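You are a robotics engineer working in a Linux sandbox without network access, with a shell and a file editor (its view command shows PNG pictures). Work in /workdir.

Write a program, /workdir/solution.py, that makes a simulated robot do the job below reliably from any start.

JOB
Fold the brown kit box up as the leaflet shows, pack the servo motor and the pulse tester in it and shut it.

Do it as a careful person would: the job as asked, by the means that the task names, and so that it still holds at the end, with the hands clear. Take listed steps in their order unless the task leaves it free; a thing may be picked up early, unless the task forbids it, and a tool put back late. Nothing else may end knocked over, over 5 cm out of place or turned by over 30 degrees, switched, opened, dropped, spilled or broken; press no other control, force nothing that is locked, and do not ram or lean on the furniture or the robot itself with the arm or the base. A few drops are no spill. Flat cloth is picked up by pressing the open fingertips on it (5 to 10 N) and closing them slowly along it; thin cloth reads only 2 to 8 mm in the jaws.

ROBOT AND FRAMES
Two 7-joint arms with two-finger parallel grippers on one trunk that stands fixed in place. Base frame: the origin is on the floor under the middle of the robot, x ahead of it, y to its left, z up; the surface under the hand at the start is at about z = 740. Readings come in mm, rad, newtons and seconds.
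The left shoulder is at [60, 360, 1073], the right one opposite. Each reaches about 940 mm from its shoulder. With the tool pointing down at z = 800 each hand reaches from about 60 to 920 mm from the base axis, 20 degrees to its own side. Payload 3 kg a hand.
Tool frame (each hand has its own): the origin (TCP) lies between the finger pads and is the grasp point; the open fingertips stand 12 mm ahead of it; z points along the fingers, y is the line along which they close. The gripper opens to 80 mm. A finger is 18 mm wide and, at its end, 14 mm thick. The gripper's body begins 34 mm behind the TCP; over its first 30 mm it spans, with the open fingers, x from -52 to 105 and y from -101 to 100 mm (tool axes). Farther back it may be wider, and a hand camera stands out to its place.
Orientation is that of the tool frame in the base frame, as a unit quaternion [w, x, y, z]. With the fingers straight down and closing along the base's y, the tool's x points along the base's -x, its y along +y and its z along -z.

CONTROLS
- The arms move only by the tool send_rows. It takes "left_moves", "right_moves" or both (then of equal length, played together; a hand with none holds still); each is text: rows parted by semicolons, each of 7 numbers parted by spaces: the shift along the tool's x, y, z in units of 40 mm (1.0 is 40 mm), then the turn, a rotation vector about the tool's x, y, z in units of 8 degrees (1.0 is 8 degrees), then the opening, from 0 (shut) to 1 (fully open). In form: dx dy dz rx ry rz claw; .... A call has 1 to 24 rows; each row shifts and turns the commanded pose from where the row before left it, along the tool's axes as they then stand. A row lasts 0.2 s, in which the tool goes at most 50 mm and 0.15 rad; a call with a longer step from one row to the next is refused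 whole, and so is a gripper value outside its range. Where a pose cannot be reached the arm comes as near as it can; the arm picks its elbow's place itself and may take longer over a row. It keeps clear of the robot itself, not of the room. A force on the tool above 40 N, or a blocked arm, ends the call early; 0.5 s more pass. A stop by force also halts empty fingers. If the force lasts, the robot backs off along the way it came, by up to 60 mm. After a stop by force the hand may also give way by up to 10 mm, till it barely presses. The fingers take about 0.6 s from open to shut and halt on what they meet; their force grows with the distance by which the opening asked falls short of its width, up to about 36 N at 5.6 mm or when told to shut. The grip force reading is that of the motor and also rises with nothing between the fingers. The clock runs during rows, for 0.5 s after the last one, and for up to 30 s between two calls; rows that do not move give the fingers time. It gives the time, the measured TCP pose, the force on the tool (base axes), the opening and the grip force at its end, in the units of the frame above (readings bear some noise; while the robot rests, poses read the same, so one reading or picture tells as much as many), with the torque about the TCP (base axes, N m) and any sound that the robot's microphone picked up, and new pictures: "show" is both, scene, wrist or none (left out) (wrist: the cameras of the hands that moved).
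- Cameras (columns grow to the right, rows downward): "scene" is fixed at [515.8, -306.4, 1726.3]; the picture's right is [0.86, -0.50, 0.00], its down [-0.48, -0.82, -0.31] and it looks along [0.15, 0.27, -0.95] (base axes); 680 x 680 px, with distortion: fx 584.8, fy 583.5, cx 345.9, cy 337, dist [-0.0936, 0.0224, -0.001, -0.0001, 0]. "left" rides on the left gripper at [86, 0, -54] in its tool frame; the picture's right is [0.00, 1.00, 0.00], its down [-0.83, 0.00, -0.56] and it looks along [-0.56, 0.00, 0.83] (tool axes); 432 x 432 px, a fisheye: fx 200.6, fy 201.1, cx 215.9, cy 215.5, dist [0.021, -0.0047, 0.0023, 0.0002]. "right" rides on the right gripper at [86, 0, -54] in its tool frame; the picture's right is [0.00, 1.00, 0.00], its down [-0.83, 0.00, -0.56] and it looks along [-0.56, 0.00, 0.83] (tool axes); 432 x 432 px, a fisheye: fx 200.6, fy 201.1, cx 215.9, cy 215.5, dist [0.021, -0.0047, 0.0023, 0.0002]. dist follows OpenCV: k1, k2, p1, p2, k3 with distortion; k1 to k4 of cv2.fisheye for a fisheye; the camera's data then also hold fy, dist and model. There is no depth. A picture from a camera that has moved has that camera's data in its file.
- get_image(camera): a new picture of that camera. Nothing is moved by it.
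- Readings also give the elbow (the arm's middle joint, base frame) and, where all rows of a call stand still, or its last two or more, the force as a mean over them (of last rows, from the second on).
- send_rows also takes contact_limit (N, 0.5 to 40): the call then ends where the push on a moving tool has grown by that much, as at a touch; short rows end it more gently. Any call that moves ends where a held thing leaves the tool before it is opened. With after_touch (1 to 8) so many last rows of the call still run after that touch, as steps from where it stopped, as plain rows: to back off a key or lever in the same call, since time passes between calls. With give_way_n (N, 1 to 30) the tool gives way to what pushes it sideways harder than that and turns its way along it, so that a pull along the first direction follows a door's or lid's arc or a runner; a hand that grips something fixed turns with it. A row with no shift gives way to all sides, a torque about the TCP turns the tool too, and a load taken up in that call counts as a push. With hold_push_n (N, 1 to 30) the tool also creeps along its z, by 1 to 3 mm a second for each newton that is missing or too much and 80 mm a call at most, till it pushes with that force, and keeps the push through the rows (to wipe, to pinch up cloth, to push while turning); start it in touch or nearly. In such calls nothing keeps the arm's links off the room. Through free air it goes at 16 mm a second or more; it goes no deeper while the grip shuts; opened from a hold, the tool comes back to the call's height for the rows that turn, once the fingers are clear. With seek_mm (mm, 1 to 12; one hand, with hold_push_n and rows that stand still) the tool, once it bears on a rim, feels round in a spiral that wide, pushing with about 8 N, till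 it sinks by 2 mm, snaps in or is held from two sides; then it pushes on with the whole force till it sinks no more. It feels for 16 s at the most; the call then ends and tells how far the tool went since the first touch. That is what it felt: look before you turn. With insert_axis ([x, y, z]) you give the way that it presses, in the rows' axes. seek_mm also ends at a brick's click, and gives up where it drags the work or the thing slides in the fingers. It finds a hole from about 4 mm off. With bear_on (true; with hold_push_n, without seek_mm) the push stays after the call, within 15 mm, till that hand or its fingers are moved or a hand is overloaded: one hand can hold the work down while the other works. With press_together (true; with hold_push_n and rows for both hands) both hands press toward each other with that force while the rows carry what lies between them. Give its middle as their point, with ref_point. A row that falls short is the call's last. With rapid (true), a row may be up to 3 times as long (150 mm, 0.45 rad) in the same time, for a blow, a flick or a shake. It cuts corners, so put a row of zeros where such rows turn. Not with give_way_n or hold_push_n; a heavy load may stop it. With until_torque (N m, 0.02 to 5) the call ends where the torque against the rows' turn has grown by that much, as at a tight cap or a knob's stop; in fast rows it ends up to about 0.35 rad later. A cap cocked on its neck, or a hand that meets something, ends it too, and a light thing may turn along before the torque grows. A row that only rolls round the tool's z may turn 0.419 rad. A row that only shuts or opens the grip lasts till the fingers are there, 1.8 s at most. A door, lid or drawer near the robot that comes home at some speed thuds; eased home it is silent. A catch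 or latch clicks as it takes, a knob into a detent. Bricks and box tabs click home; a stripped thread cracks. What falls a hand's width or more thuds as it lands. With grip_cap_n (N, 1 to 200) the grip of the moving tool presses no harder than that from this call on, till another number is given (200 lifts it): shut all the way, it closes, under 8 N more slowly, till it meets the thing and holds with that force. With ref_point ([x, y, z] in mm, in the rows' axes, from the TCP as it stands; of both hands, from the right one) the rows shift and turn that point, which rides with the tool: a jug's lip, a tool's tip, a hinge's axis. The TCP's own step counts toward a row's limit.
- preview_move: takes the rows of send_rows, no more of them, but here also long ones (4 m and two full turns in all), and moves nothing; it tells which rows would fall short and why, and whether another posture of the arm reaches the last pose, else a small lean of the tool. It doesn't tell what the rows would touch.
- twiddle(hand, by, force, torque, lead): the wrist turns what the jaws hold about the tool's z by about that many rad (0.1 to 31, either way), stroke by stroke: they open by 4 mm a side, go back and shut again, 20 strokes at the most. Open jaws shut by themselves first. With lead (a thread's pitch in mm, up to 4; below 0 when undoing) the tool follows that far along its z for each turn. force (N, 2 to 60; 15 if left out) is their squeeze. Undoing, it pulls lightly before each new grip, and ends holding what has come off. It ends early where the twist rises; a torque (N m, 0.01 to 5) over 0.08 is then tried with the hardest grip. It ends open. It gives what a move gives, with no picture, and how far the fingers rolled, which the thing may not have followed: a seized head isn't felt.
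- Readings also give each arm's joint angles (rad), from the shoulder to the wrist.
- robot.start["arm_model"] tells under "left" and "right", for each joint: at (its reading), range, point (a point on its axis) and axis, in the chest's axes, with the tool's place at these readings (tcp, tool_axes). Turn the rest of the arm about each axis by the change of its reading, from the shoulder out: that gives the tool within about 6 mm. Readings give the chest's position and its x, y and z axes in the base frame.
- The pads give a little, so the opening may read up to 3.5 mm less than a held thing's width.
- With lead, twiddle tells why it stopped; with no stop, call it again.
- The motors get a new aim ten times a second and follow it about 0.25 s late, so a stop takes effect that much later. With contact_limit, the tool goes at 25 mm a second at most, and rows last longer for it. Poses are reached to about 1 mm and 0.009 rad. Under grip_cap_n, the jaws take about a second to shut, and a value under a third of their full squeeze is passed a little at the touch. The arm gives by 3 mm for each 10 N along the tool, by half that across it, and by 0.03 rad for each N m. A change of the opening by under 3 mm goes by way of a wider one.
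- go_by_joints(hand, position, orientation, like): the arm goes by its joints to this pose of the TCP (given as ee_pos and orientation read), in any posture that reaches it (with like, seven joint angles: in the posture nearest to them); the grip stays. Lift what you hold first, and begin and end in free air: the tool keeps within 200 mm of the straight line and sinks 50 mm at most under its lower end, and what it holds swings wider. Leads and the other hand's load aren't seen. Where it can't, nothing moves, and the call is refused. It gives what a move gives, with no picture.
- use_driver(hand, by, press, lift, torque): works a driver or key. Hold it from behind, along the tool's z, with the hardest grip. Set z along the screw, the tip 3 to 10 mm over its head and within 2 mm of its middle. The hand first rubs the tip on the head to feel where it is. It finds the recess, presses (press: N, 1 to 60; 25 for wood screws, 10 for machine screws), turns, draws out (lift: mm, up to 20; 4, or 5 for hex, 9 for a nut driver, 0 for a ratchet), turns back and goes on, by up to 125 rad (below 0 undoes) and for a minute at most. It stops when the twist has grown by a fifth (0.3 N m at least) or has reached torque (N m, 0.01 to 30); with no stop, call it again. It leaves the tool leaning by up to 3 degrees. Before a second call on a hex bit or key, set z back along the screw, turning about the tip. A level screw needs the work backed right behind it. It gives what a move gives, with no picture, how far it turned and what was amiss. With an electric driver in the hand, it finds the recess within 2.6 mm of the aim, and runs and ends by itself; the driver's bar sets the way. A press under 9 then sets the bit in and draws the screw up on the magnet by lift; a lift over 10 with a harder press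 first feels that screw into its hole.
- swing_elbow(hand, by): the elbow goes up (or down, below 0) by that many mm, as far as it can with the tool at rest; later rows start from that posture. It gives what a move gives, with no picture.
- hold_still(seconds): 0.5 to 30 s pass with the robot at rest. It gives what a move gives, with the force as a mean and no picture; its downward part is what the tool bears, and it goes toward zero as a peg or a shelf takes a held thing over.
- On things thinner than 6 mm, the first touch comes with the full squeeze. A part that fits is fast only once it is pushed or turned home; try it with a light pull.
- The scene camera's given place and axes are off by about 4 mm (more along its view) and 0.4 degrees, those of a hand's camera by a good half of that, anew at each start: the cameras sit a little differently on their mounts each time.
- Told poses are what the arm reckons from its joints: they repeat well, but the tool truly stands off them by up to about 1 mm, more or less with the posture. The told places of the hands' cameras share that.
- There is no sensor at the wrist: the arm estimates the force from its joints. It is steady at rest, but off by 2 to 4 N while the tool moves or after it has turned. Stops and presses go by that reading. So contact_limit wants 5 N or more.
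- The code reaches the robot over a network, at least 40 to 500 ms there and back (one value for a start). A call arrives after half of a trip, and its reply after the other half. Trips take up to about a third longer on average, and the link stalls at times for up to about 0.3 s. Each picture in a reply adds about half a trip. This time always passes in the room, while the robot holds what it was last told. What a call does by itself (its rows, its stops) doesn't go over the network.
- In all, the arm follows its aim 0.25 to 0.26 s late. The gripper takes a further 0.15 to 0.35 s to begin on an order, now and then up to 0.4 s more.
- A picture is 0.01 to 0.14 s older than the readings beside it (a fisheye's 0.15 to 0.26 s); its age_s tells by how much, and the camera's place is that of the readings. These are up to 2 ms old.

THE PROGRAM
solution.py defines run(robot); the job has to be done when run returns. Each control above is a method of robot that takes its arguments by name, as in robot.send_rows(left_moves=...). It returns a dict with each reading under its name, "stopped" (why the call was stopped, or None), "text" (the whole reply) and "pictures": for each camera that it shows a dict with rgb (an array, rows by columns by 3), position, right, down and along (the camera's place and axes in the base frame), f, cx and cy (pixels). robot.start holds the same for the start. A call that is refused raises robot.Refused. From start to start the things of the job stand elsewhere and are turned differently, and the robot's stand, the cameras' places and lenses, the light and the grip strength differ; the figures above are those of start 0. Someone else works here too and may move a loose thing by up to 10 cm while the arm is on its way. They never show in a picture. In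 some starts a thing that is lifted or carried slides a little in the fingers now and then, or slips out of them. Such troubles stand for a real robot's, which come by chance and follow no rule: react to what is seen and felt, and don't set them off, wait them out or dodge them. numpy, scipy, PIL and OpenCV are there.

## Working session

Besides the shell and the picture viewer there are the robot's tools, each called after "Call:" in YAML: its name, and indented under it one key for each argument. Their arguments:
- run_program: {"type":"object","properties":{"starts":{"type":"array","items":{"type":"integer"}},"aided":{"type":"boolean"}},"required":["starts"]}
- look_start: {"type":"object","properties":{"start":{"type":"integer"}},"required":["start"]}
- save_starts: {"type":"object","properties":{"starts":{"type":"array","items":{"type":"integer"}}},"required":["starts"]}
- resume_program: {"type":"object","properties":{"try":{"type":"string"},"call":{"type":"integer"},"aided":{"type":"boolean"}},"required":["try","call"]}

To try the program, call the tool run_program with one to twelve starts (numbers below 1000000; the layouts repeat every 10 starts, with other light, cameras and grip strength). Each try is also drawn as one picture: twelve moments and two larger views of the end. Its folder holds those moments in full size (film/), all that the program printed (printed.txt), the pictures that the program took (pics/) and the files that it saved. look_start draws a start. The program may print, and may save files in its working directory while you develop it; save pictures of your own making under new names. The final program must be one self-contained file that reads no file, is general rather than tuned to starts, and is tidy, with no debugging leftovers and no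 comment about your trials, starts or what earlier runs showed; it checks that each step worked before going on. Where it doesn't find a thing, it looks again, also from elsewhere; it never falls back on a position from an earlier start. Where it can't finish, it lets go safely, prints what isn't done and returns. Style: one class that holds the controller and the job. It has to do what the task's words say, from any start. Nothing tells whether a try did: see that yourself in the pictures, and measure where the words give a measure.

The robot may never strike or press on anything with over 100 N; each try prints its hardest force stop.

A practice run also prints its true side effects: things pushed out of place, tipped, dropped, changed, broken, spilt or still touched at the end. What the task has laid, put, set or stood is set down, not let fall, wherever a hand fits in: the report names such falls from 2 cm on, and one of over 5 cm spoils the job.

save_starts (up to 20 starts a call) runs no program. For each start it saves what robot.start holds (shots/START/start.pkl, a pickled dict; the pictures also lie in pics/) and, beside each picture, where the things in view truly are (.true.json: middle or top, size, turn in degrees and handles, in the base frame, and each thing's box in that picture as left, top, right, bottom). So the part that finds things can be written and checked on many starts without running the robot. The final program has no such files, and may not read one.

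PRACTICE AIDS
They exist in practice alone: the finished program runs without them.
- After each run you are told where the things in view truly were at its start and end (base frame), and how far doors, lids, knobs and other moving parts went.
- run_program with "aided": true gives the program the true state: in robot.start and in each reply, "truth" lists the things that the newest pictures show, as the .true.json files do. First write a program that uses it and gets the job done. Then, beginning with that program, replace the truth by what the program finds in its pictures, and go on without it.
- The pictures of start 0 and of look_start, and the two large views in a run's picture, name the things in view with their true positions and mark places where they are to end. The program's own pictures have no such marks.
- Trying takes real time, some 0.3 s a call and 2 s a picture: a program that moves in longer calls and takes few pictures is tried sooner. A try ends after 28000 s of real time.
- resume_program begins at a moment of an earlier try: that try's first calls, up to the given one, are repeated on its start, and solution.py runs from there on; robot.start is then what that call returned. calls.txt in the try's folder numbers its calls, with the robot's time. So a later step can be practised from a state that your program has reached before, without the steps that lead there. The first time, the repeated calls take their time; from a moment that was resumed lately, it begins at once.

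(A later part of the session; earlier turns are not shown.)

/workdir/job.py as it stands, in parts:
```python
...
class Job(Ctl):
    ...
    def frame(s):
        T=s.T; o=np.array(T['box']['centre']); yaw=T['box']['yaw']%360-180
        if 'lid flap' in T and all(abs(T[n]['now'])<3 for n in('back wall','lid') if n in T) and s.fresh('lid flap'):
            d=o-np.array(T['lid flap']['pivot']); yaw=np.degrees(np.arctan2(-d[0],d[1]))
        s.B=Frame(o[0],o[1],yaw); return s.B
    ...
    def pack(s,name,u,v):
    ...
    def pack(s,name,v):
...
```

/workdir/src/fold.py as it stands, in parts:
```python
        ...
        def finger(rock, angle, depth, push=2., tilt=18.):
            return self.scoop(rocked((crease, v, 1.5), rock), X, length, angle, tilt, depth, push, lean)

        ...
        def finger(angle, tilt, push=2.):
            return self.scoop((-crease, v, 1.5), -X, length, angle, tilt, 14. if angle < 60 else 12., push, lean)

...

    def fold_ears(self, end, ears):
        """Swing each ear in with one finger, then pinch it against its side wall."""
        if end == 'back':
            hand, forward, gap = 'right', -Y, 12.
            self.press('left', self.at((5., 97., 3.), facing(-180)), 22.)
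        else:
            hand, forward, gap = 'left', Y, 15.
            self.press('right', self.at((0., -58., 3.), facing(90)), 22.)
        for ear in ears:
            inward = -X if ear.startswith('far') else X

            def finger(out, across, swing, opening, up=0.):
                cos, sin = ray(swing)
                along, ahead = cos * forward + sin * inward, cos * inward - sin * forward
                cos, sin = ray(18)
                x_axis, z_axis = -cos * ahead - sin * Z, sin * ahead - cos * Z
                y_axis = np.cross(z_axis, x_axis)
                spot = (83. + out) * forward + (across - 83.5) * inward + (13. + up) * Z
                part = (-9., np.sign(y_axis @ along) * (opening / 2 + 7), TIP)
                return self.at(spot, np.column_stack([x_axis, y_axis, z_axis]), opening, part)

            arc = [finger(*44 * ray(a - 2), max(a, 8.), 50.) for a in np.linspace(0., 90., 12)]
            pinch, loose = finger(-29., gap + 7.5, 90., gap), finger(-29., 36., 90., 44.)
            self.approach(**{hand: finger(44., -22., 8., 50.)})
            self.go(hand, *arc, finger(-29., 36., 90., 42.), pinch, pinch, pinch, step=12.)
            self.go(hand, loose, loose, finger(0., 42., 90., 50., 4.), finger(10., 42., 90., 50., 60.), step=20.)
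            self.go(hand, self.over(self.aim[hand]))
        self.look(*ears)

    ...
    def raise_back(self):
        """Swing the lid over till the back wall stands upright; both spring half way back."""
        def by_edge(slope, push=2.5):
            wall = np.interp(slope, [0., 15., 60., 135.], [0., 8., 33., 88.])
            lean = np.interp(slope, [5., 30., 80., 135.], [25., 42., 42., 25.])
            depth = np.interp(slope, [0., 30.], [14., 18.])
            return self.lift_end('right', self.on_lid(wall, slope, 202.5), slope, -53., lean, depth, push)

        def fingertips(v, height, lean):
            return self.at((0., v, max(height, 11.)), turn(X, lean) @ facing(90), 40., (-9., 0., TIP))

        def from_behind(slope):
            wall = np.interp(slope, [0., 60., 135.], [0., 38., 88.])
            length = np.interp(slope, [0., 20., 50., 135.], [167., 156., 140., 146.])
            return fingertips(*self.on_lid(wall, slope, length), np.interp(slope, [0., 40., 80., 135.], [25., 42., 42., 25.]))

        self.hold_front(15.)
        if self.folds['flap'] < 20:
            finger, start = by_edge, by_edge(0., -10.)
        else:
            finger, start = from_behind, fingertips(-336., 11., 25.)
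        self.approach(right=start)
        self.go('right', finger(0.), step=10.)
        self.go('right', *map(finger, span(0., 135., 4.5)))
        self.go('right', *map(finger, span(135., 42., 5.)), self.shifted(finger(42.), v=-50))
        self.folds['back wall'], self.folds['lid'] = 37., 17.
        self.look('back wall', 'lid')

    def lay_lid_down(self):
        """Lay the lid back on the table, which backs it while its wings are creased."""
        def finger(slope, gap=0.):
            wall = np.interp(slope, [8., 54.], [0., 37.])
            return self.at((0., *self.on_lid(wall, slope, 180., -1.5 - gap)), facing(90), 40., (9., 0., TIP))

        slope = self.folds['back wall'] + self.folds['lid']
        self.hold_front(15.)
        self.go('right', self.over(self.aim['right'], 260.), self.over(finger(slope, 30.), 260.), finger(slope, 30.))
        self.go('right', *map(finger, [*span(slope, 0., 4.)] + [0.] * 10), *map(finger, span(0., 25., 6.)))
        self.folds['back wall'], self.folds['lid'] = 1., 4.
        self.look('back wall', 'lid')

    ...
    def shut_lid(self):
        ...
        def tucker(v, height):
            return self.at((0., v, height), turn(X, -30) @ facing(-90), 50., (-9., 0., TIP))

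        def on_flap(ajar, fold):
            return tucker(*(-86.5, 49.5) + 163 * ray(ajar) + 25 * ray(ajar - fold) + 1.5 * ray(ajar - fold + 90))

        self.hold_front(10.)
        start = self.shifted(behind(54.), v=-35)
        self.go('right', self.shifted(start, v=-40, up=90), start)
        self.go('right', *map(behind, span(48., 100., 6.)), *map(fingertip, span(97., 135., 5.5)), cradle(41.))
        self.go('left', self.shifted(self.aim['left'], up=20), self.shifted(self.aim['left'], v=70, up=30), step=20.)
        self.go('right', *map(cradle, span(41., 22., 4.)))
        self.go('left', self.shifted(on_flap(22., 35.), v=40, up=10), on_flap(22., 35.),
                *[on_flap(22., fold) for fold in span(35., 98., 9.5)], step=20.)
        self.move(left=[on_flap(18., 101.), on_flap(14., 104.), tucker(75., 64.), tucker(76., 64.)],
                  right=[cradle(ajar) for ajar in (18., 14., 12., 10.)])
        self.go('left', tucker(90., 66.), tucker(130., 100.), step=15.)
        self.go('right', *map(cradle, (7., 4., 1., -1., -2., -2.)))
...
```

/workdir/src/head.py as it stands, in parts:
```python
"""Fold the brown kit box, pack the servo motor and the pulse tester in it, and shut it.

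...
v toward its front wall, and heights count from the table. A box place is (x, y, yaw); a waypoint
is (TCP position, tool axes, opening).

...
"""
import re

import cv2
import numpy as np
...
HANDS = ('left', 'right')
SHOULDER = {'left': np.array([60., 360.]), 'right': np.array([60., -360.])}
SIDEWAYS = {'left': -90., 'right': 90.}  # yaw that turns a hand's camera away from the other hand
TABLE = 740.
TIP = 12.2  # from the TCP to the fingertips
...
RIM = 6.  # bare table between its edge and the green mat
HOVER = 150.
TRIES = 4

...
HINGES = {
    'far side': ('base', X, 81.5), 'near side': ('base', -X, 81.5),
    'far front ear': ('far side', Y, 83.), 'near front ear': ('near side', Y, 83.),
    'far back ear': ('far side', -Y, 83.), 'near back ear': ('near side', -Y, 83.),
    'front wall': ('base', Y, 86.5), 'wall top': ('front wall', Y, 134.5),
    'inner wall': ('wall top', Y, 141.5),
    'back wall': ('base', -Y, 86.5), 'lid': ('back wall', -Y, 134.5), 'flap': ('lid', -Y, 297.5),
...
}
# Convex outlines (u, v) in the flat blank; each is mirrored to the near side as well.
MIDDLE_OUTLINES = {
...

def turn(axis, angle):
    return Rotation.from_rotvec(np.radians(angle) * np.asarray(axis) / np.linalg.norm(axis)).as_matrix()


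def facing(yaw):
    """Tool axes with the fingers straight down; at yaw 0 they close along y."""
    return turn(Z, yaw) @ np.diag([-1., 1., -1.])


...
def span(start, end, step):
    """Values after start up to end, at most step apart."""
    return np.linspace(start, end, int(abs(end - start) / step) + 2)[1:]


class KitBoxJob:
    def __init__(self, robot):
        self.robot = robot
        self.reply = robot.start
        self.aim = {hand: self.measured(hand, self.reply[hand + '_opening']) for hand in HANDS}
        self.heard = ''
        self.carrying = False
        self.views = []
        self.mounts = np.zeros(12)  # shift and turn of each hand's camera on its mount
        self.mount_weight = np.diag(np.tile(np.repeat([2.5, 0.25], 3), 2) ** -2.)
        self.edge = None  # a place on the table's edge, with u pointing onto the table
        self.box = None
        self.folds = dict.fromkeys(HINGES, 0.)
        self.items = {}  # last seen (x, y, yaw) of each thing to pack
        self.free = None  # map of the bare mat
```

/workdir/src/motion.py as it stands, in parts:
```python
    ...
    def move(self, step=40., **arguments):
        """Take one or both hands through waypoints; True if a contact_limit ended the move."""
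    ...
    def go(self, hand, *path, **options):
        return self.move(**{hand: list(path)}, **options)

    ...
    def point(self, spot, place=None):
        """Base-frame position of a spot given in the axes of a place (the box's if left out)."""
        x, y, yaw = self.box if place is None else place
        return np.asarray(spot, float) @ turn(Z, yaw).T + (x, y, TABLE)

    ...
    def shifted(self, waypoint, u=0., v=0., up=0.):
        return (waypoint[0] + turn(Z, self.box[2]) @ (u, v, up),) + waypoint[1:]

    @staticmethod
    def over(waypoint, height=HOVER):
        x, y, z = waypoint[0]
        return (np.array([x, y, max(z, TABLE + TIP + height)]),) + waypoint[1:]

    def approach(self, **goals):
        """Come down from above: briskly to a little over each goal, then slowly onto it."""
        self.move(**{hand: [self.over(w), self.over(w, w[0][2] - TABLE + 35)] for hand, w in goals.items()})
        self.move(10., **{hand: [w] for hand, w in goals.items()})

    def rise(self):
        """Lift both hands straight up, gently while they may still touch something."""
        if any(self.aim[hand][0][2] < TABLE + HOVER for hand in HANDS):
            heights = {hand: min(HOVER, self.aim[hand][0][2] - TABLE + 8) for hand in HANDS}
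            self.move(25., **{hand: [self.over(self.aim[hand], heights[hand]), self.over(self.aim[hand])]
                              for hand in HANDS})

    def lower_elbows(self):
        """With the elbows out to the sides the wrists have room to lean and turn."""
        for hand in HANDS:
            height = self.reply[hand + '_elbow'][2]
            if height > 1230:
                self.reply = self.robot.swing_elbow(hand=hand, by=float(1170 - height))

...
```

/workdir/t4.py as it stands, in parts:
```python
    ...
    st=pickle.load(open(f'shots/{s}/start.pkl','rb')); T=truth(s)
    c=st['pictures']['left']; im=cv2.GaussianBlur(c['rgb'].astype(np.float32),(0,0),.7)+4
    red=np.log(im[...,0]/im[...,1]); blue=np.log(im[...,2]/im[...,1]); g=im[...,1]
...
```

View /workdir/v/s.png

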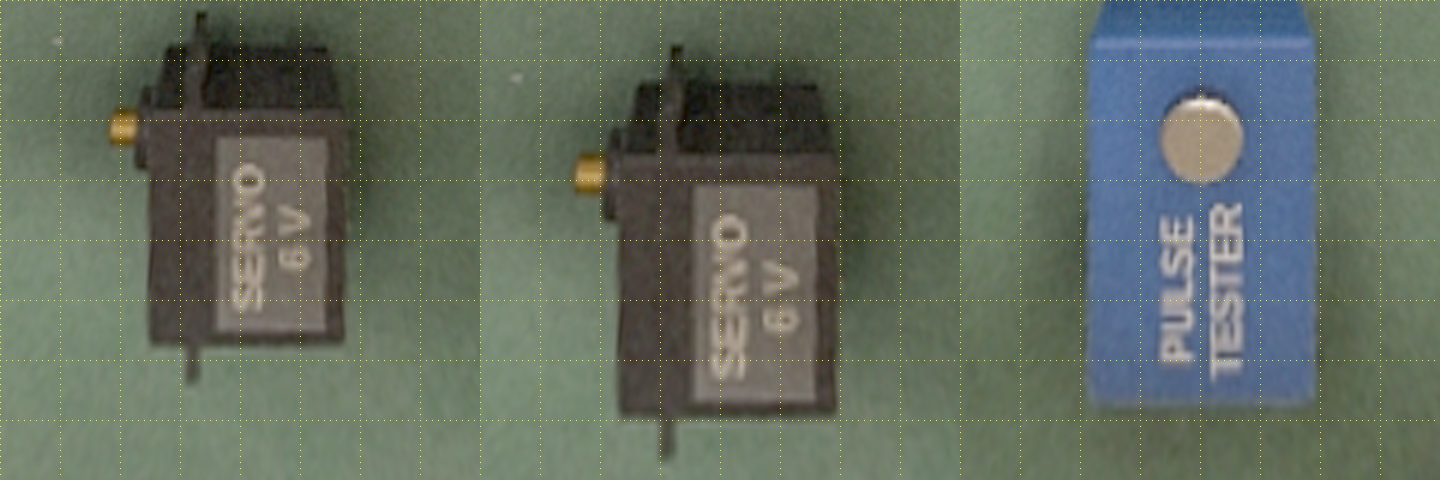

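```bash
cd /workdir/src; python3 - <<'E'
s=open('head.py').read()
a=s.index("# Convex outlines"); b=s.index("def turn(")
s=s[:a]+'''# Convex outlines (u, v) in the flat blank. Only the far half is given.
MIDDLE_OUTLINES = {
    'base': [(81.5, -86.5), (81.5, 86.5)],
    'front wall': [(82.4, 86.5), (82.4, 134.5)],
    'wall top': [(78.4, 134.5), (78.4, 141.5)],
    'inner wall': [(78.4, 141.5), (75.8, 186.4)],
    'back wall': [(81., -134.5), (81., -86.5)],
    'lid': [(77., -297.5), (77., -134.5)],
    'flap': [(60., -337.), (72., -297.5)],
}
SIDE_OUTLINES = {
    'side': [(81.5, -83.), (129.5, -83.), (129.5, 83.), (81.5, 83.)],
    'front ear': [(85.5, 83.), (127.3, 83.), (127.3, 122.4), (118., 142.4), (85.5, 142.4)],
    'back ear': [(85.5, -138.4), (118., -138.4), (127.3, -118.4), (127.3, -83.), (85.5, -83.)],
    'wing': [(77., -290.), (116.5, -275.), (116.5, -184.5), (109., -167.), (100., -154.),
             (90., -145.), (77., -140.)],
    'tab': [(28., 186.4), (61., 186.4), (61., 189.5), (28., 189.5)],
}
FRONT_END, FLAP_END = 186.4, -337.
CARD = 3.

# The things to pack, as blocks: length, width, height and offset across the thing.
ITEMS = {
    'servo motor': [(40., 34., 20., -3.), (54., 3., 20., 6.)],
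    'pulse tester': [(64., 40., 15., 0.)],
}
# Colours as log(red / green) and log(blue / green), both less those of the mat.
SERVO_GREY = (0.28, 0.17)

# Maps of the table top: the place of their first cell, a cell's size, and their cells along x and y.
MAP_CORNER, CELL, MAP_CELLS = np.array([400., -720.]), 2., (300, 610)
# Where the two hands go to survey the table, each as (x, y).
STATIONS = [((620., 130.), (620., -260.)), ((690., 280.), (690., -110.)), ((540., 0.), (540., -400.))]


'''+s[b:]
s=s.replace("""        self.free = None  # map of the bare mat
""","""        self.clutter = None  # map of all that is neither bare mat nor part of the job
        self.pieces = self.cut_pieces()
""")
s=s.replace("import re\n","import re\nfrom functools import partial\n")
s=s.replace("self.carrying = False","self.carrying = None  # the hand that holds one of the things")
open('head.py','w').write(s)
s=open('motion.py').read()
s=s.replace("self.carrying = False","self.carrying = None")
a=s.index("    def rise(self)"); b=s.index("    def lower_elbows")
s=s[:a]+'''    def headroom(self, hand):
        """The height at which a hand's fingertips pass over the box."""
        slope = self.folds['back wall'] + self.folds['lid']
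        return OVER_LID if (25 if hand == 'right' else 95) < slope < 165 else HOVER

    def rise(self):
        """Lift both hands straight up, gently while they may still touch something."""
        paths = {hand: [self.shifted(self.aim[hand], up=8), self.over(self.aim[hand], self.headroom(hand))]
                 for hand in HANDS if self.aim[hand][0][2] < TABLE + self.headroom(hand)}
        if paths:
            self.move(30., **paths)

    def park(self, hand):
        self.rise()
        self.go(hand, (np.array([480., 1.1 * SHOULDER[hand][1], TABLE + 280]), facing(SIDEWAYS[hand]), 80.))

'''+s[b:]
s=s.replace("""        self.move(**{hand: [self.over(w), self.over(w, w[0][2] - TABLE + 35)] for hand, w in goals.items()})
""","""        self.move(**{hand: [self.over(w, self.headroom(hand)), self.shifted(w, up=45)] for hand, w in goals.items()})
""")
s=s.replace("def over(waypoint, height=HOVER)","def over(waypoint, height)")
open('motion.py','w').write(s)
s=open('head.py').read()
s=s.replace("HOVER = 150.\n","HOVER, OVER_LID = 150., 260.  # fingertip heights that clear the box, and its raised lid\n").replace("self.box = None","self.box = np.zeros(3)")
open('head.py','w').write(s)
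import re
s=open('fold.py').read()
s=re.sub(r"        self\.look\(.*\)\n","",s)
s=s.replace("self.go(hand, self.over(self.aim[hand]))","self.go(hand, self.over(self.aim[hand], HOVER))")
s=s.replace("""        self.go('right', self.over(self.aim['right'], 260.), self.over(finger(slope, 30.), 260.), finger(slope, 30.))
""","""        self.approach(right=finger(slope, 30.))
""")
s=s.replace("""        self.go('right', self.shifted(start, v=-40, up=90), start)
""","""        above = self.shifted(start, v=-40, up=90)
        self.go('right', self.over(above, OVER_LID), above, start)
""")
s=s.replace("""        self.go('right', *map(finger, span(0., 135., 4.5)))
""","""        self.folds.update({'back wall': 37., 'lid': 17.})
        self.go('right', *map(finger, span(0., 135., 4.5)))
""").replace("        self.folds['back wall'], self.folds['lid'] = 37., 17.\n","")
s=s.replace("        self.folds['back wall'], self.folds['lid'] = 1., 4.\n","        self.folds.update({'back wall': 1., 'lid': 4.})\n")
s=s.replace("def fold_ears(self, end, ears):","def fold_ears(self, end, least):").replace("""        for ear in ears:
            inward = -X if ear.startswith('far') else X
""","""        for ear, inward in (('far %s ear' % end, -X), ('near %s ear' % end, X)):
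            if self.folds[ear] >= least:
                continue
""")
open('fold.py','w').write(s)
E
cat > see.py <<'E'
    # ---- Cameras ----

    def snap(self, *hands):
        """Take pictures with these hands' cameras, fingers open and at rest."""
        self.move(**{hand: [self.aim[hand][:2] + (80.,)] * 3 for hand in hands}, show='wrist')
        self.views = [self.view(hand, self.reply['pictures'][hand]) for hand in hands]

    def view(self, hand, picture):
        """A picture with its colours reckoned against the mat's, and the gripper masked out."""
        rgb = cv2.GaussianBlur(picture['rgb'].astype(np.float32), (0, 0), 0.6) + 3
        rows, columns = np.indices(rgb.shape[:2])
        across, down = np.abs(columns - picture['cx']) / picture['f'], (rows - picture['cy']) / picture['fy']
        fingers = (down > 0.22) & (across > 0.29) & (across < 0.42 + 1.3 * (down - 0.1))
        valid = (np.hypot(across, down) < 1.1) & (down < 0.66 - 0.17 * across ** 2) & ~fingers
        red, blue = np.log(rgb[..., 0] / rgb[..., 1]), np.log(rgb[..., 2] / rgb[..., 1])
        mat = valid & (red < -0.08) & (blue < 0.05) & (rgb[..., 1] > 20)
        if mat.sum() < 500:
            raise RuntimeError('the %s camera does not see the table' % hand)
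        rgb = rgb / np.median(rgb[mat], axis=0)
        return {'mount': slice(6 * HANDS.index(hand), 6 * HANDS.index(hand) + 6), 'lens': picture,
                'axes': np.array([picture['right'], picture['down'], picture['along']], float),
                'valid': valid.astype(np.float32), 'light': rgb[..., 1], 'warm': rgb[..., 0] - 1.27 * rgb[..., 1],
                'red': red - np.median(red[mat]), 'blue': blue - np.median(blue[mat])}

    def camera(self, view, mounts=None):
        mount = (self.mounts if mounts is None else mounts)[view['mount']]
        axes = Rotation.from_rotvec(mount[3:], degrees=True).as_matrix() @ view['axes']
        return view['lens']['position'] + mount[:3] @ view['axes'], axes

    def project(self, view, points, mounts=None):
        lens, (position, axes) = view['lens'], self.camera(view, mounts)
        seen = (points - position) @ axes.T
        radius = np.hypot(seen[..., 0], seen[..., 1]) + 1e-9
        angle = np.arctan2(radius, seen[..., 2])
        scale = angle * np.polyval([*lens['dist'][3::-1], 1.], angle ** 2) / radius
        return seen[..., :2] * scale[..., None] * (lens['f'], lens['fy']) + (lens['cx'], lens['cy'])

    @staticmethod
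    def sample(image, pixels):
        grid = np.asarray(pixels, np.float32)
        flat = grid if grid.ndim == 3 else grid.reshape(-1, 1, 2)
        return cv2.remap(image.astype(np.float32), flat, None, cv2.INTER_LINEAR).reshape(grid.shape[:-1])

    def from_above(self, view, image, corner=MAP_CORNER, cell=CELL, cells=MAP_CELLS):
        """An image laid out on the table's plane; the first index is along x."""
        plane = np.dstack([*(np.indices(cells) * cell + np.reshape(corner, (2, 1, 1))), np.full(cells, TABLE)])
        return self.sample(image * view['valid'], self.project(view, plane))

    def shadow(self, view, points):
        """Where points fall on the table's plane as this camera sees them."""
        position = self.camera(view)[0]
        drop = np.maximum(position[2] - points[..., 2:], 20.)
        return position[:2] + (points[..., :2] - position[:2]) * (position[2] - TABLE) / drop

    @staticmethod
    def paint(shapes, corner=MAP_CORNER, cell=CELL, cells=MAP_CELLS):
        """A map of the convex hulls of sets of points."""
        image = np.zeros(cells, np.uint8)
        for shape in shapes:
            indices = np.round((np.asarray(shape)[:, :2] - corner) / cell * 8).astype(np.int32)
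            cv2.fillConvexPoly(image, cv2.convexHull(indices[:, ::-1].copy()), 1, shift=3)
        return image

    @staticmethod
    def lookup(table_map, points):
        indices = np.round((np.asarray(points)[..., :2] - MAP_CORNER) / CELL).astype(int)
        indices = np.clip(indices, 0, np.subtract(MAP_CELLS, 1))
        return table_map[indices[..., 0], indices[..., 1]]

    @staticmethod
    def is_mat(view):
        return (np.abs(view['red']) < 0.16) & (np.abs(view['blue']) < 0.25)

    @staticmethod
    def cardness(view):
        """From -1 for what cannot be card to 1 for what looks like it."""
        orange = view['red'] - view['blue']
        return np.clip(np.minimum.reduce([(orange - 0.47) / 0.08, (view['red'] - 0.27) / 0.1,
                                          (1.7 - view['light']) / 0.2, (view['blue'] + 0.75) / 0.1]), -1., 1.)

    # ---- The table ----

    def survey(self, station=0):
        self.rise()
        paths = {}
        for hand, spot in zip(HANDS, STATIONS[station]):
            paths[hand] = [self.over(self.aim[hand], OVER_LID), (np.append(spot, TABLE + TIP + OVER_LID), facing(0), 80.)]
        self.move(**paths)
        self.snap(*HANDS)

    def find_edge(self):
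        """Fit a line to where the mat begins."""
        points = []
        for view in self.views:
            warm = self.from_above(view, view['warm'], cell=1., cells=(400, 1200))[:, ::8]
            mat = self.from_above(view, self.is_mat(view), cell=1., cells=(400, 1200))[:, ::8] > 0.5
            for column in np.flatnonzero(np.abs(MAP_CORNER[1] + 8 * np.arange(150) - view['lens']['position'][1]) < 260):
                runs = np.flatnonzero(np.convolve(mat[8:, column], np.ones(10), 'valid') == 10) + 8
                if len(runs):
                    fall = np.maximum(-np.diff(warm[runs[0] - 5:runs[0] + 4, column]), 0.) ** 2 + 1e-9
                    points.append(MAP_CORNER + (runs[0] - 4.5 + np.arange(8) @ fall / fall.sum(), 8 * column))
        if len(points) < 20:
            raise RuntimeError("the table's edge is not in view")
        x, y = np.transpose(points)
        trials = [np.abs(x - slope * y - (x - slope * y)[:, None]) < 2.5 for slope in np.arange(-0.2, 0.2, 0.005)]
        on_line = max((row for trial in trials for row in trial), key=np.sum)
        slope, start = np.polyfit(y[on_line], x[on_line], 1)
        self.edge = np.array([start - RIM, 0., -np.degrees(np.arctan(slope))])

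    def map_clutter(self):
        bare = np.zeros(MAP_CELLS, np.uint8)
        for view in self.views:
            tape = (view['red'] > 0.2) & (view['blue'] < -0.2)
            bare |= self.from_above(view, self.is_mat(view) | tape) > 0.5
        job = [self.shadow(view, shape) for view in self.views
               for shape in self.box_shapes() + [block for name in self.items for block in self.blocks(name, self.items[name])]]
        bare |= cv2.dilate(self.paint(job), np.ones((11, 11), np.uint8))
        self.clutter = 1 - cv2.morphologyEx(bare, cv2.MORPH_CLOSE, np.ones((7, 7), np.uint8))

    # ---- The things to pack ----

    def blocks(self, name, place):
        corners = np.array([(u, v, w) for u in (-0.5, 0.5) for v in (-0.5, 0.5) for w in (0., 1.)])
        return [self.point(corners * block[:3] + (0., block[3], 0.), place) for block in ITEMS[name]]

    def see_item(self, name):
        """Look for a thing in the newest pictures; True if it is there."""
        found = []
        for view in self.views:
            grey = (0.17 - np.hypot(view['red'] - SERVO_GREY[0], view['blue'] - SERVO_GREY[1])) / 0.06
            if name == 'servo motor':
                score = np.clip(np.minimum(grey, (1.3 - view['light']) / 0.2), -1., 1.)
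            else:
                score = np.clip(np.maximum((view['blue'] - view['red'] / 2 - 0.3) / 0.1, np.minimum(grey, 0.)), -1., 1.)
            mask = cv2.morphologyEx(np.uint8(self.from_above(view, score) > 0.2), cv2.MORPH_CLOSE, np.ones((3, 3)))
            _, _, boxes, middles = cv2.connectedComponentsWithStats(mask)
            for (_, _, *size, area), middle in zip(boxes, MAP_CORNER + CELL * middles[:, ::-1]):
                if 800 < area * CELL ** 2 < 6500 and max(size) * CELL < 115 and self.edge[0] < middle[0] < 950:
                    found.append(self.fit_item(name, view, score, middle))
        found = [(fit - np.linalg.norm(place[:2] - where[:2]) / 2500, place) for fit, place, where in found if fit > 0.55]
        if found:
            self.items[name] = max(found, key=lambda pair: pair[0])[1]
        return bool(found)

    def fit_item(self, name, view, score, middle):
        """Match a thing's outline to a blob; gives the overlap, the place and the camera's position."""
        corner, cells, slack = middle - 75., (151, 151), 14
        patch = self.from_above(view, score, corner, 1., cells)
        position = self.camera(view)[0]
        place = np.append(middle + (position[:2] - middle) * 9 / (position[2] - TABLE), 0.)
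        for yaws in (np.arange(0., 360., 10.), np.arange(-7., 7.1, 1.)):
            matches = []
            for yaw in place[2] + yaws:
                shapes = [self.shadow(view, block) for block in self.blocks(name, (*place[:2], yaw))]
                outline = self.paint(shapes, corner, 1., cells)[slack:-slack, slack:-slack].astype(np.float32)
                _, best, _, (j, i) = cv2.minMaxLoc(cv2.matchTemplate(patch, outline, cv2.TM_CCORR))
                matches.append((best, yaw, i, j, outline))
            _, yaw, i, j, outline = max(matches, key=lambda match: match[0])
            place = np.array([place[0] + 0.92 * (i - slack), place[1] + 0.92 * (j - slack), yaw])
        blob = patch[i:i + len(outline), j:j + len(outline)] > 0.2
        return np.sum(blob & (outline > 0)) / np.sum(blob | (outline > 0)), place, position

    def search_item(self, name):
        for station in range(len(STATIONS)):
            self.survey(station)
            if self.see_item(name):
                return
        raise RuntimeError('the %s is nowhere to be seen' % name)

    # ---- The box ----

    @staticmethod
    def cut_pieces():
        """The blank as convex pieces: (panel, outline counter-clockwise)."""
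        pieces = [(name, half + [(-u, v) for u, v in half[::-1]]) for name, half in MIDDLE_OUTLINES.items()]
        for name, outline in SIDE_OUTLINES.items():
            for side, points in (('far ', outline), ('near ', [(-u, v) for u, v in outline[::-1]])):
                pieces.append(('inner wall' if name == 'tab' else side + name, points))
        return [(name, np.array(outline)) for name, outline in pieces]

    def panels(self, place, folds):
        """For each panel, the turn and shift that take it from the flat blank to the base frame."""
        frames = {'base': (turn(Z, place[2]), np.append(place[:2], TABLE))}
        for name, (parent, outward, distance) in HINGES.items():
            fold, crease = turn(np.cross(outward, Z), folds[name]), distance * outward + CARD / 2 * Z
            axes, shift = frames[parent]
            frames[name] = axes @ fold, shift + axes @ (crease - fold @ crease)
        return frames

    def box_shapes(self, place=None):
        frames = self.panels(self.box if place is None else place, self.folds)
        return [np.insert(outline, 2, CARD / 2, axis=1) @ frames[name][0].T + frames[name][1]
                for name, outline in self.pieces]

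    def depths(self, frames, origin, rays):
        """How far each ray goes till it meets the card (inf if it never does)."""
        nearest = np.full(len(rays), np.inf)
        for name, outline in self.pieces:
            axes, shift = frames[name]
            sides = np.roll(outline, -1, axis=0) - outline
            normals = np.vstack([np.insert(sides[:, ::-1] * (1, -1), 2, 0., axis=1), Z, -Z])
            limits = np.append(np.sum(normals[:-2, :2] * outline, axis=1), (CARD, 0.))
            slopes = (normals @ axes.T) @ rays.T + 1e-12
            reach = (limits - normals @ ((origin - shift) @ axes))[:, None] / slopes
            enter = np.where(slopes < 0, reach, 0.).max(axis=0)
            leave = np.where(slopes > 0, reach, np.inf).min(axis=0)
            nearest = np.where(enter < leave, np.minimum(nearest, enter), nearest)
        return nearest

    def rim_points(self):
        """Points along the edges of both faces of every piece: panel, flat position, direction."""
        names, points, directions = [], [], []
        for name, outline in self.pieces:
            for start, end in zip(outline, np.roll(outline, -1, axis=0)):
                length = np.linalg.norm(end - start)
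                count = int(length / 6)
                for share, face in [((i + 0.5) / count, face) for i in range(count) for face in (0., CARD)]:
                    names.append(name)
                    points.append((*start + share * (end - start), face))
                    directions.append((*(end - start) / length, 0.))
        return np.array(names), np.array(points), np.array(directions)

    @staticmethod
    def carried(frames, names, points):
        placed = np.zeros(points.shape)
        for name, (axes, shift) in frames.items():
            placed[names == name] = points[names == name] @ axes.T + shift
        return placed

    def contours(self, view, frames, names, points, directions):
        """The rim points that lie on a visible contour: their indices, pixels and outward normals,
        and whether more card lies behind them."""
        origin = self.camera(view)[0]
        placed = self.carried(frames, names, points)
        distance = np.linalg.norm(placed - origin, axis=1)
        rays = (placed - origin) / distance[:, None]
        aside = np.cross(rays, self.carried(frames, names, points + directions) - placed)
        aside *= 0.001 / (np.linalg.norm(aside, axis=1, keepdims=True) + 1e-9)
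        one, other = self.depths(frames, origin, np.vstack([rays + aside, rays - aside])).reshape(2, -1) - distance
        pixels = self.project(view, placed)
        normals = self.project(view, origin + rays + aside * np.where(one > other, 1., -1.)[:, None]) - pixels
        normals /= np.linalg.norm(normals, axis=1, keepdims=True) + 1e-12
        keep = np.flatnonzero((np.abs(np.minimum(one, other)) < 4) & (np.maximum(one, other) > 6)
                              & (self.sample(view['valid'], pixels) > 0.99))
        return keep, pixels[keep], normals[keep], np.isfinite(np.maximum(one, other))[keep]

    def profiles(self, image, pixels, normals, offsets):
        """Samples of an image across a contour, each averaged a little along it."""
        across = pixels[:, None] + offsets[:, None] * normals[:, None]
        along = normals[:, None, ::-1] * (1, -1)
        return np.mean([self.sample(image, across + step * along) for step in (-1.2, 0., 1.2)], axis=0)

    def match_outline(self, view, pixels, normals, width):
        """How far out the step from card to mat lies from each contour pixel (nan if there is none)."""
        offsets = np.arange(-width - 2.5, width + 2.6, 0.5)
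        warm, red, valid = (self.profiles(view[key], pixels, normals, offsets) for key in ('warm', 'red', 'valid'))
        fall = warm[:, 3:-7] + warm[:, 4:-6] - warm[:, 6:-4] - warm[:, 7:-3]
        fits = (red[:, :-10] > 0.3) & (np.abs(red[:, 10:]) < 0.17) & (valid[:, :-10] * valid[:, 10:] > 0.99)
        peaks = fits[:, 1:-1] & (fall[:, 1:-1] >= fall[:, :-2]) & (fall[:, 1:-1] > fall[:, 2:])
        merit = np.where(peaks, fall[:, 1:-1] / (1 + (offsets[6:-6] / width) ** 2), 0.)
        best, each = merit.argmax(axis=1), np.arange(len(pixels))
        before, top, after = (fall[each, best + k] for k in range(3))
        found = offsets[6:-6][best] + 0.25 * (after - before) / np.maximum(2 * top - before - after, 1e-6)
        return np.where(merit[each, best] > 0.08, found, np.nan)

    def fit_box(self, loose, widths, calibrate=False):
        """Fit the box's place and folds to its outline against the mat; gives the share that fits.

        With calibrate the cameras' places on their mounts are refined too.
        """
        rim = self.rim_points()
        state = np.concatenate([self.box, list(self.folds.values()), self.mounts])
        prior, count = state.copy(), len(HINGES)
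        weight = np.diag(np.concatenate([[1e-4] * 3, [0.03 if name in loose else 1. for name in HINGES], np.zeros(12)]))
        weight[-12:, -12:] = self.mount_weight * (1. if calibrate else 1e6)

        def frames(values):
            return self.panels(values[:3], dict(zip(HINGES, values[3:3 + count])))

        def offsets(values, matches):
            placed = self.carried(frames(values), *rim[:2])
            return np.concatenate([np.sum((self.project(view, placed[keep], values[-12:]) - target) * normals, axis=1)
                                   for view, keep, target, normals in matches])

        for width in widths:
            matches, expected = [], 0
            for view in self.views:
                keep, pixels, normals, backed = self.contours(view, frames(state), *rim)
                on_table = self.shadow(view, self.carried(frames(state), *rim[:2])[keep])[:, 0] > self.edge[0] + 15
                keep, pixels, normals = (array[on_table & ~backed] for array in (keep, pixels, normals))
                if len(keep):
                    found = self.match_outline(view, pixels, normals, width)
                    good = np.isfinite(found)
                    matches.append((view, keep[good], (pixels + found[:, None] * normals)[good], normals[good]))
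                    expected += len(keep)
            if sum(len(match[1]) for match in matches) < 30:
                return 0.
            errors = offsets(state, matches)
            slopes = np.transpose([(offsets(state + 0.01 * unit, matches) - errors) / 0.01 for unit in np.eye(len(state))])
            step = np.zeros(len(state))
            for _ in range(6):
                trust = 1. / (1 + ((errors + slopes @ step) / (width / 5)) ** 2)
                normal = slopes.T @ (trust[:, None] * slopes) + weight
                step = -np.linalg.solve(normal, slopes.T @ (trust * errors) + weight @ (state - prior))
            state = state + step
            self.box, self.mounts = state[:3], state[-12:]
            self.folds = dict(zip(HINGES, state[3:3 + count]))
        share = np.sum(np.abs(errors + slopes @ step) < 1.2) / expected
        if calibrate and share > 0.6:
            self.mount_weight = np.linalg.inv(np.linalg.inv(normal)[-12:, -12:])
        else:
            self.mounts = prior[-12:]
        return share

    def search_box(self, around, distance, yaws):
        """Coarse search for the place at which the box covers the most card."""
        frames = self.panels(np.zeros(3), self.folds)
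        names, points, _ = self.rim_points()
        middles = {name: np.append(outline.mean(axis=0), CARD / 2) for name, outline in self.pieces[::-1]}
        inside = 0.85 * points[::5] + 0.15 * np.array([middles[name] for name in names[::5]])
        spots = self.carried(frames, names[::5], inside) - TABLE * Z
        spots = spots[spots[:, 2] < 70]
        maps = [cv2.GaussianBlur(self.from_above(view, self.cardness(view)), (0, 0), 2) for view in self.views]
        best = np.array(around, float)
        for reach, step, turns in ((distance, 10., np.arange(-yaws, yaws + 1, 5.)), (9., 3., np.arange(-4., 4.1, 1.))):
            steps = np.arange(-reach, reach + 1, step)
            shifts = np.array([(x, y, 0.) for x in steps for y in steps])
            trials = []
            for yaw in best[2] + turns:
                placed = self.point(spots, (*best[:2], yaw)) + shifts[:, None]
                scores = sum(self.lookup(card, self.shadow(view, placed)).sum(axis=1) for view, card in zip(self.views, maps))
                trials.append((scores.max(), *best[:2] + shifts[scores.argmax(), :2], yaw))
            best = np.array(max(trials)[1:])
        self.box = best

E
cat > build.sh <<'E'
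#!/bin/bash
cd /workdir/src; cat head.py motion.py see.py look.py fold.py pack.py top.py > /workdir/kit.py
E
chmod +x build.sh; touch look.py pack.py top.py; ./build.sh
cd ..; cat > tv1.py <<'E'
import json,glob,pickle,time,sys,numpy as np,cv2
from kit import *
np.set_printoptions(precision=1,suppress=True,linewidth=200)
def truth(s): return {t['name']:t for f in glob.glob(f'shots/{s}/pics/*.true.json') for t in json.load(open(f))['things']}
class R: pass
tiles=[]
for s in range(20):
    r=R(); r.start=pickle.load(open(f'shots/{s}/start.pkl','rb')); T=truth(s); j=KitBoxJob(r); t0=time.time()
    j.views=[j.view(h,r.start['pictures'][h]) for h in HANDS]
    j.find_edge(); j.search_box((700,-110,0),220,30); c=j.box.copy()
    sh=j.fit_box((),(8,4,3,3),True); j.find_edge()
    b=T['brown kit box']; o=np.array(b['centre'][:2]+[b['yaw']%360-180])
    out=f'{s} edge {j.edge} coarse {c-o} fit {j.box-o} {sh:.2f}'
    for n in ITEMS:
        if j.see_item(n) and n in T:
            d=j.items[n]-(T[n]['centre'][:2]+[T[n]['yaw']]); d[2]=(d[2]+180)%360-180; out+=f' {n[:5]} {d}'
        else: out+=f' {n[:5]} -- {n in T}'
    print(out,'%.1fs'%(time.time()-t0),j.mounts[:3],j.mounts[6:9])
    j.map_clutter()
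    if s<10:
        v=j.views[0]; a=(r.start['pictures']['left']['rgb']*(0.4+0.6*v['valid'][...,None])).astype(np.uint8)[...,::-1]
        tiles.append(np.vstack([cv2.resize(a,(330,330)),cv2.resize(cv2.cvtColor(j.clutter*255,cv2.COLOR_GRAY2BGR),(330,165))]))
cv2.imwrite('v/s.png',np.vstack([np.hstack(tiles[:5]),np.hstack(tiles[5:])]))
E
python3 tv1.py
```

```text
0 edge [535.8   0.   -0. ] coarse [-17.  -7.   4.] fit [-3.5 -1.8  0.5] 0.70 servo [-0.2 -3.6 19. ] pulse [  -1.2   -3.  -180. ] 2.8s [-0.3 -1.6  1.3] [ 0.3 -1.4  3. ]
1 edge [538.    0.   -0.1] coarse [ 1. -5.  0.] fit [-1.5 -2.6  0.3] 0.74 servo [   2.6    1.8 -177. ] pulse [  -0.5   -4.  -180. ] 2.8s [-0.9 -0.1  1.3] [ 1.  -1.9  1.7]
2 edge [538.3   0.   -0.1] coarse [-6. -3.  0.] fit [-1.2 -0.3 -0.4] 0.68 servo -- True pulse [ 0.7 -1.6  1. ] 2.6s [0.2 1.4 1.5] [-0.2 -1.6 -1.1]
3 edge [538.    0.   -0.1] coarse [ 2. -7.  0.] fit [-0.4 -1.6 -0.6] 0.72 servo [  1.7   0.6 102. ] pulse [  1.8  -2.9 177. ] 2.7s [-0.9  0.6  1.5] [ 0.9 -1.  -1. ]
4 edge [537.5   0.   -0.2] coarse [ 0. -9.  0.] fit [-2.  -2.4 -0.1] 0.72 servo [-0.6 -3.1 13. ] pulse [  0.6   0.3 178. ] 2.8s [ 0.6 -0.7  2.2] [-0.6 -1.8  1.6]
5 edge [588.3   0.    0.1] coarse [-2. -5. -1.] fit [-0.7 -0.3 -0.2] 0.61 servo [ 2.1 -0.6 -7. ] pulse [  -0.5   -1.5 -180. ] 2.7s [-0.1 -0.2 -0.4] [0.1 0.2 0.5]
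6 edge [536.8   0.    0.1] coarse [-4. -7. -1.] fit [-1.  -1.3 -0.4] 0.73 servo [ -6.9  -6.8 172. ] pulse [-1.2 -1.9  0. ] 2.7s [-1.2 -0.4  3.2] [ 1.2 -1.7 -0. ]
7 edge [537.4   0.   -0. ] coarse [ 1. -3.  0.] fit [-2.1 -0.5  0.1] 0.72 servo [ 0.2 -0.6 -9. ] pulse [-0.3 -0.8  0. ] 2.8s [-0.5 -0.1 -0.3] [ 0.5 -0.2  0.7]
8 edge [538.1   0.   -0.2] coarse [-2. -6.  0.] fit [-0.7 -0.9  0.1] 0.65 servo [ 3.  -5.3 65. ] pulse [  -0.1   -2.4 -179. ] 2.7s [-1.2 -1.  -0.7] [1.2 1.3 0.3]
9 edge [537.7   0.    0. ] coarse [-3. -4.  0.] fit [-1.1 -1.4  0.2] 0.69 servo [-0.6 -3.2 -2. ] pulse [-1.4 -2.7 -1. ] 2.9s [ 1.4  0.9 -2.8] [-1.4  1.2 -0.4]
10 edge [535.8   0.    0.1] coarse [-7. -4. -2.] fit [-4.   0.6  0.3] 0.64 servo [   4.5    1.2 -159. ] pulse [ -2.2   1.4 179. ] 2.3s [ 0.3 -0.7 -0.2] [-0.3 -0.1  1.5]
11 edge [537.6   0.   -0.3] coarse [ 1. -5. -1.] fit [-2.6 -1.8  0.1] 0.74 servo [ 2.2 -2.3 14. ] pulse [   0.4   -3.4 -179. ] 2.8s [ 1.  -1.5 -1. ] [-1.   0.6  2.2]
12 edge [535.6   0.    0.1] coarse [-6. -4.  0.] fit [-3.3 -1.5 -0.4] 0.65 servo -- True pulse [-2.6 -2.   0. ] 2.5s [-0.9 -0.4  0.3] [ 0.9 -0.6  1. ]
13 edge [536.8   0.   -0. ] coarse [ -1. -11.   0.] fit [-2.1 -4.2 -0.5] 0.70 servo -- True pulse [ -1.   -4.7 177. ] 2.9s [-1.  -0.   2.4] [ 1.  -1.1 -0.7]
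14 edge [537.2   0.   -0.1] coarse [ 3. -2.  0.] fit [-0.9 -0.1  0.1] 0.74 servo [-0.7  0.1  5. ] pulse [   0.6   -0.8 -179. ] 2.5s [-0.8 -1.4  0.2] [ 0.8 -0.2  2.3]
15 edge [585.7   0.   -0.1] coarse [-6. -5.  0.] fit [-4.3 -3.9 -0.4] 0.68 servo [ 0.4 -8.9 92. ] pulse [ -2.3  -5.2 179. ] 2.6s [-0.3 -2.3 -2.3] [ 0.3 -0.4  6.3]
16 edge [534.1   0.    0.1] coarse [-4. -4.  0.] fit [-3.5 -1.5 -0.4] 0.75 servo [-2.  -4.7  2. ] pulse [-3.6 -2.   0. ] 2.0s [-0.9 -0.3  1.3] [ 0.9 -0.1 -0.6]
17 edge [541.9   0.   -0. ] coarse [ 5. -7. -1.] fit [ 2.1 -3.3  0.1] 0.71 servo -- True pulse [ 2.9 -2.1 -8. ] 1.8s [-0.2  1.  -0.6] [ 0.2 -0.9  0.4]
18 edge [539.6   0.   -0. ] coarse [-3. -3.  0.] fit [ 0.6 -2.1  0.2] 0.70 servo [  5.6   0.8 -90. ] pulse [   2.5   -3.2 -180. ] 1.9s [-1.1  0.4 -1.4] [ 1.1 -0.8  1.9]
19 edge [538.2   0.   -0.1] coarse [ 0. -4.  0.] fit [-0.8 -1.   0.1] 0.69 servo [  0.5   3.2 174. ] pulse [-0.8 -2.4  0. ] 1.9s [-0.9 -0.3  0.9] [ 0.9 -2.1  2.6]
```

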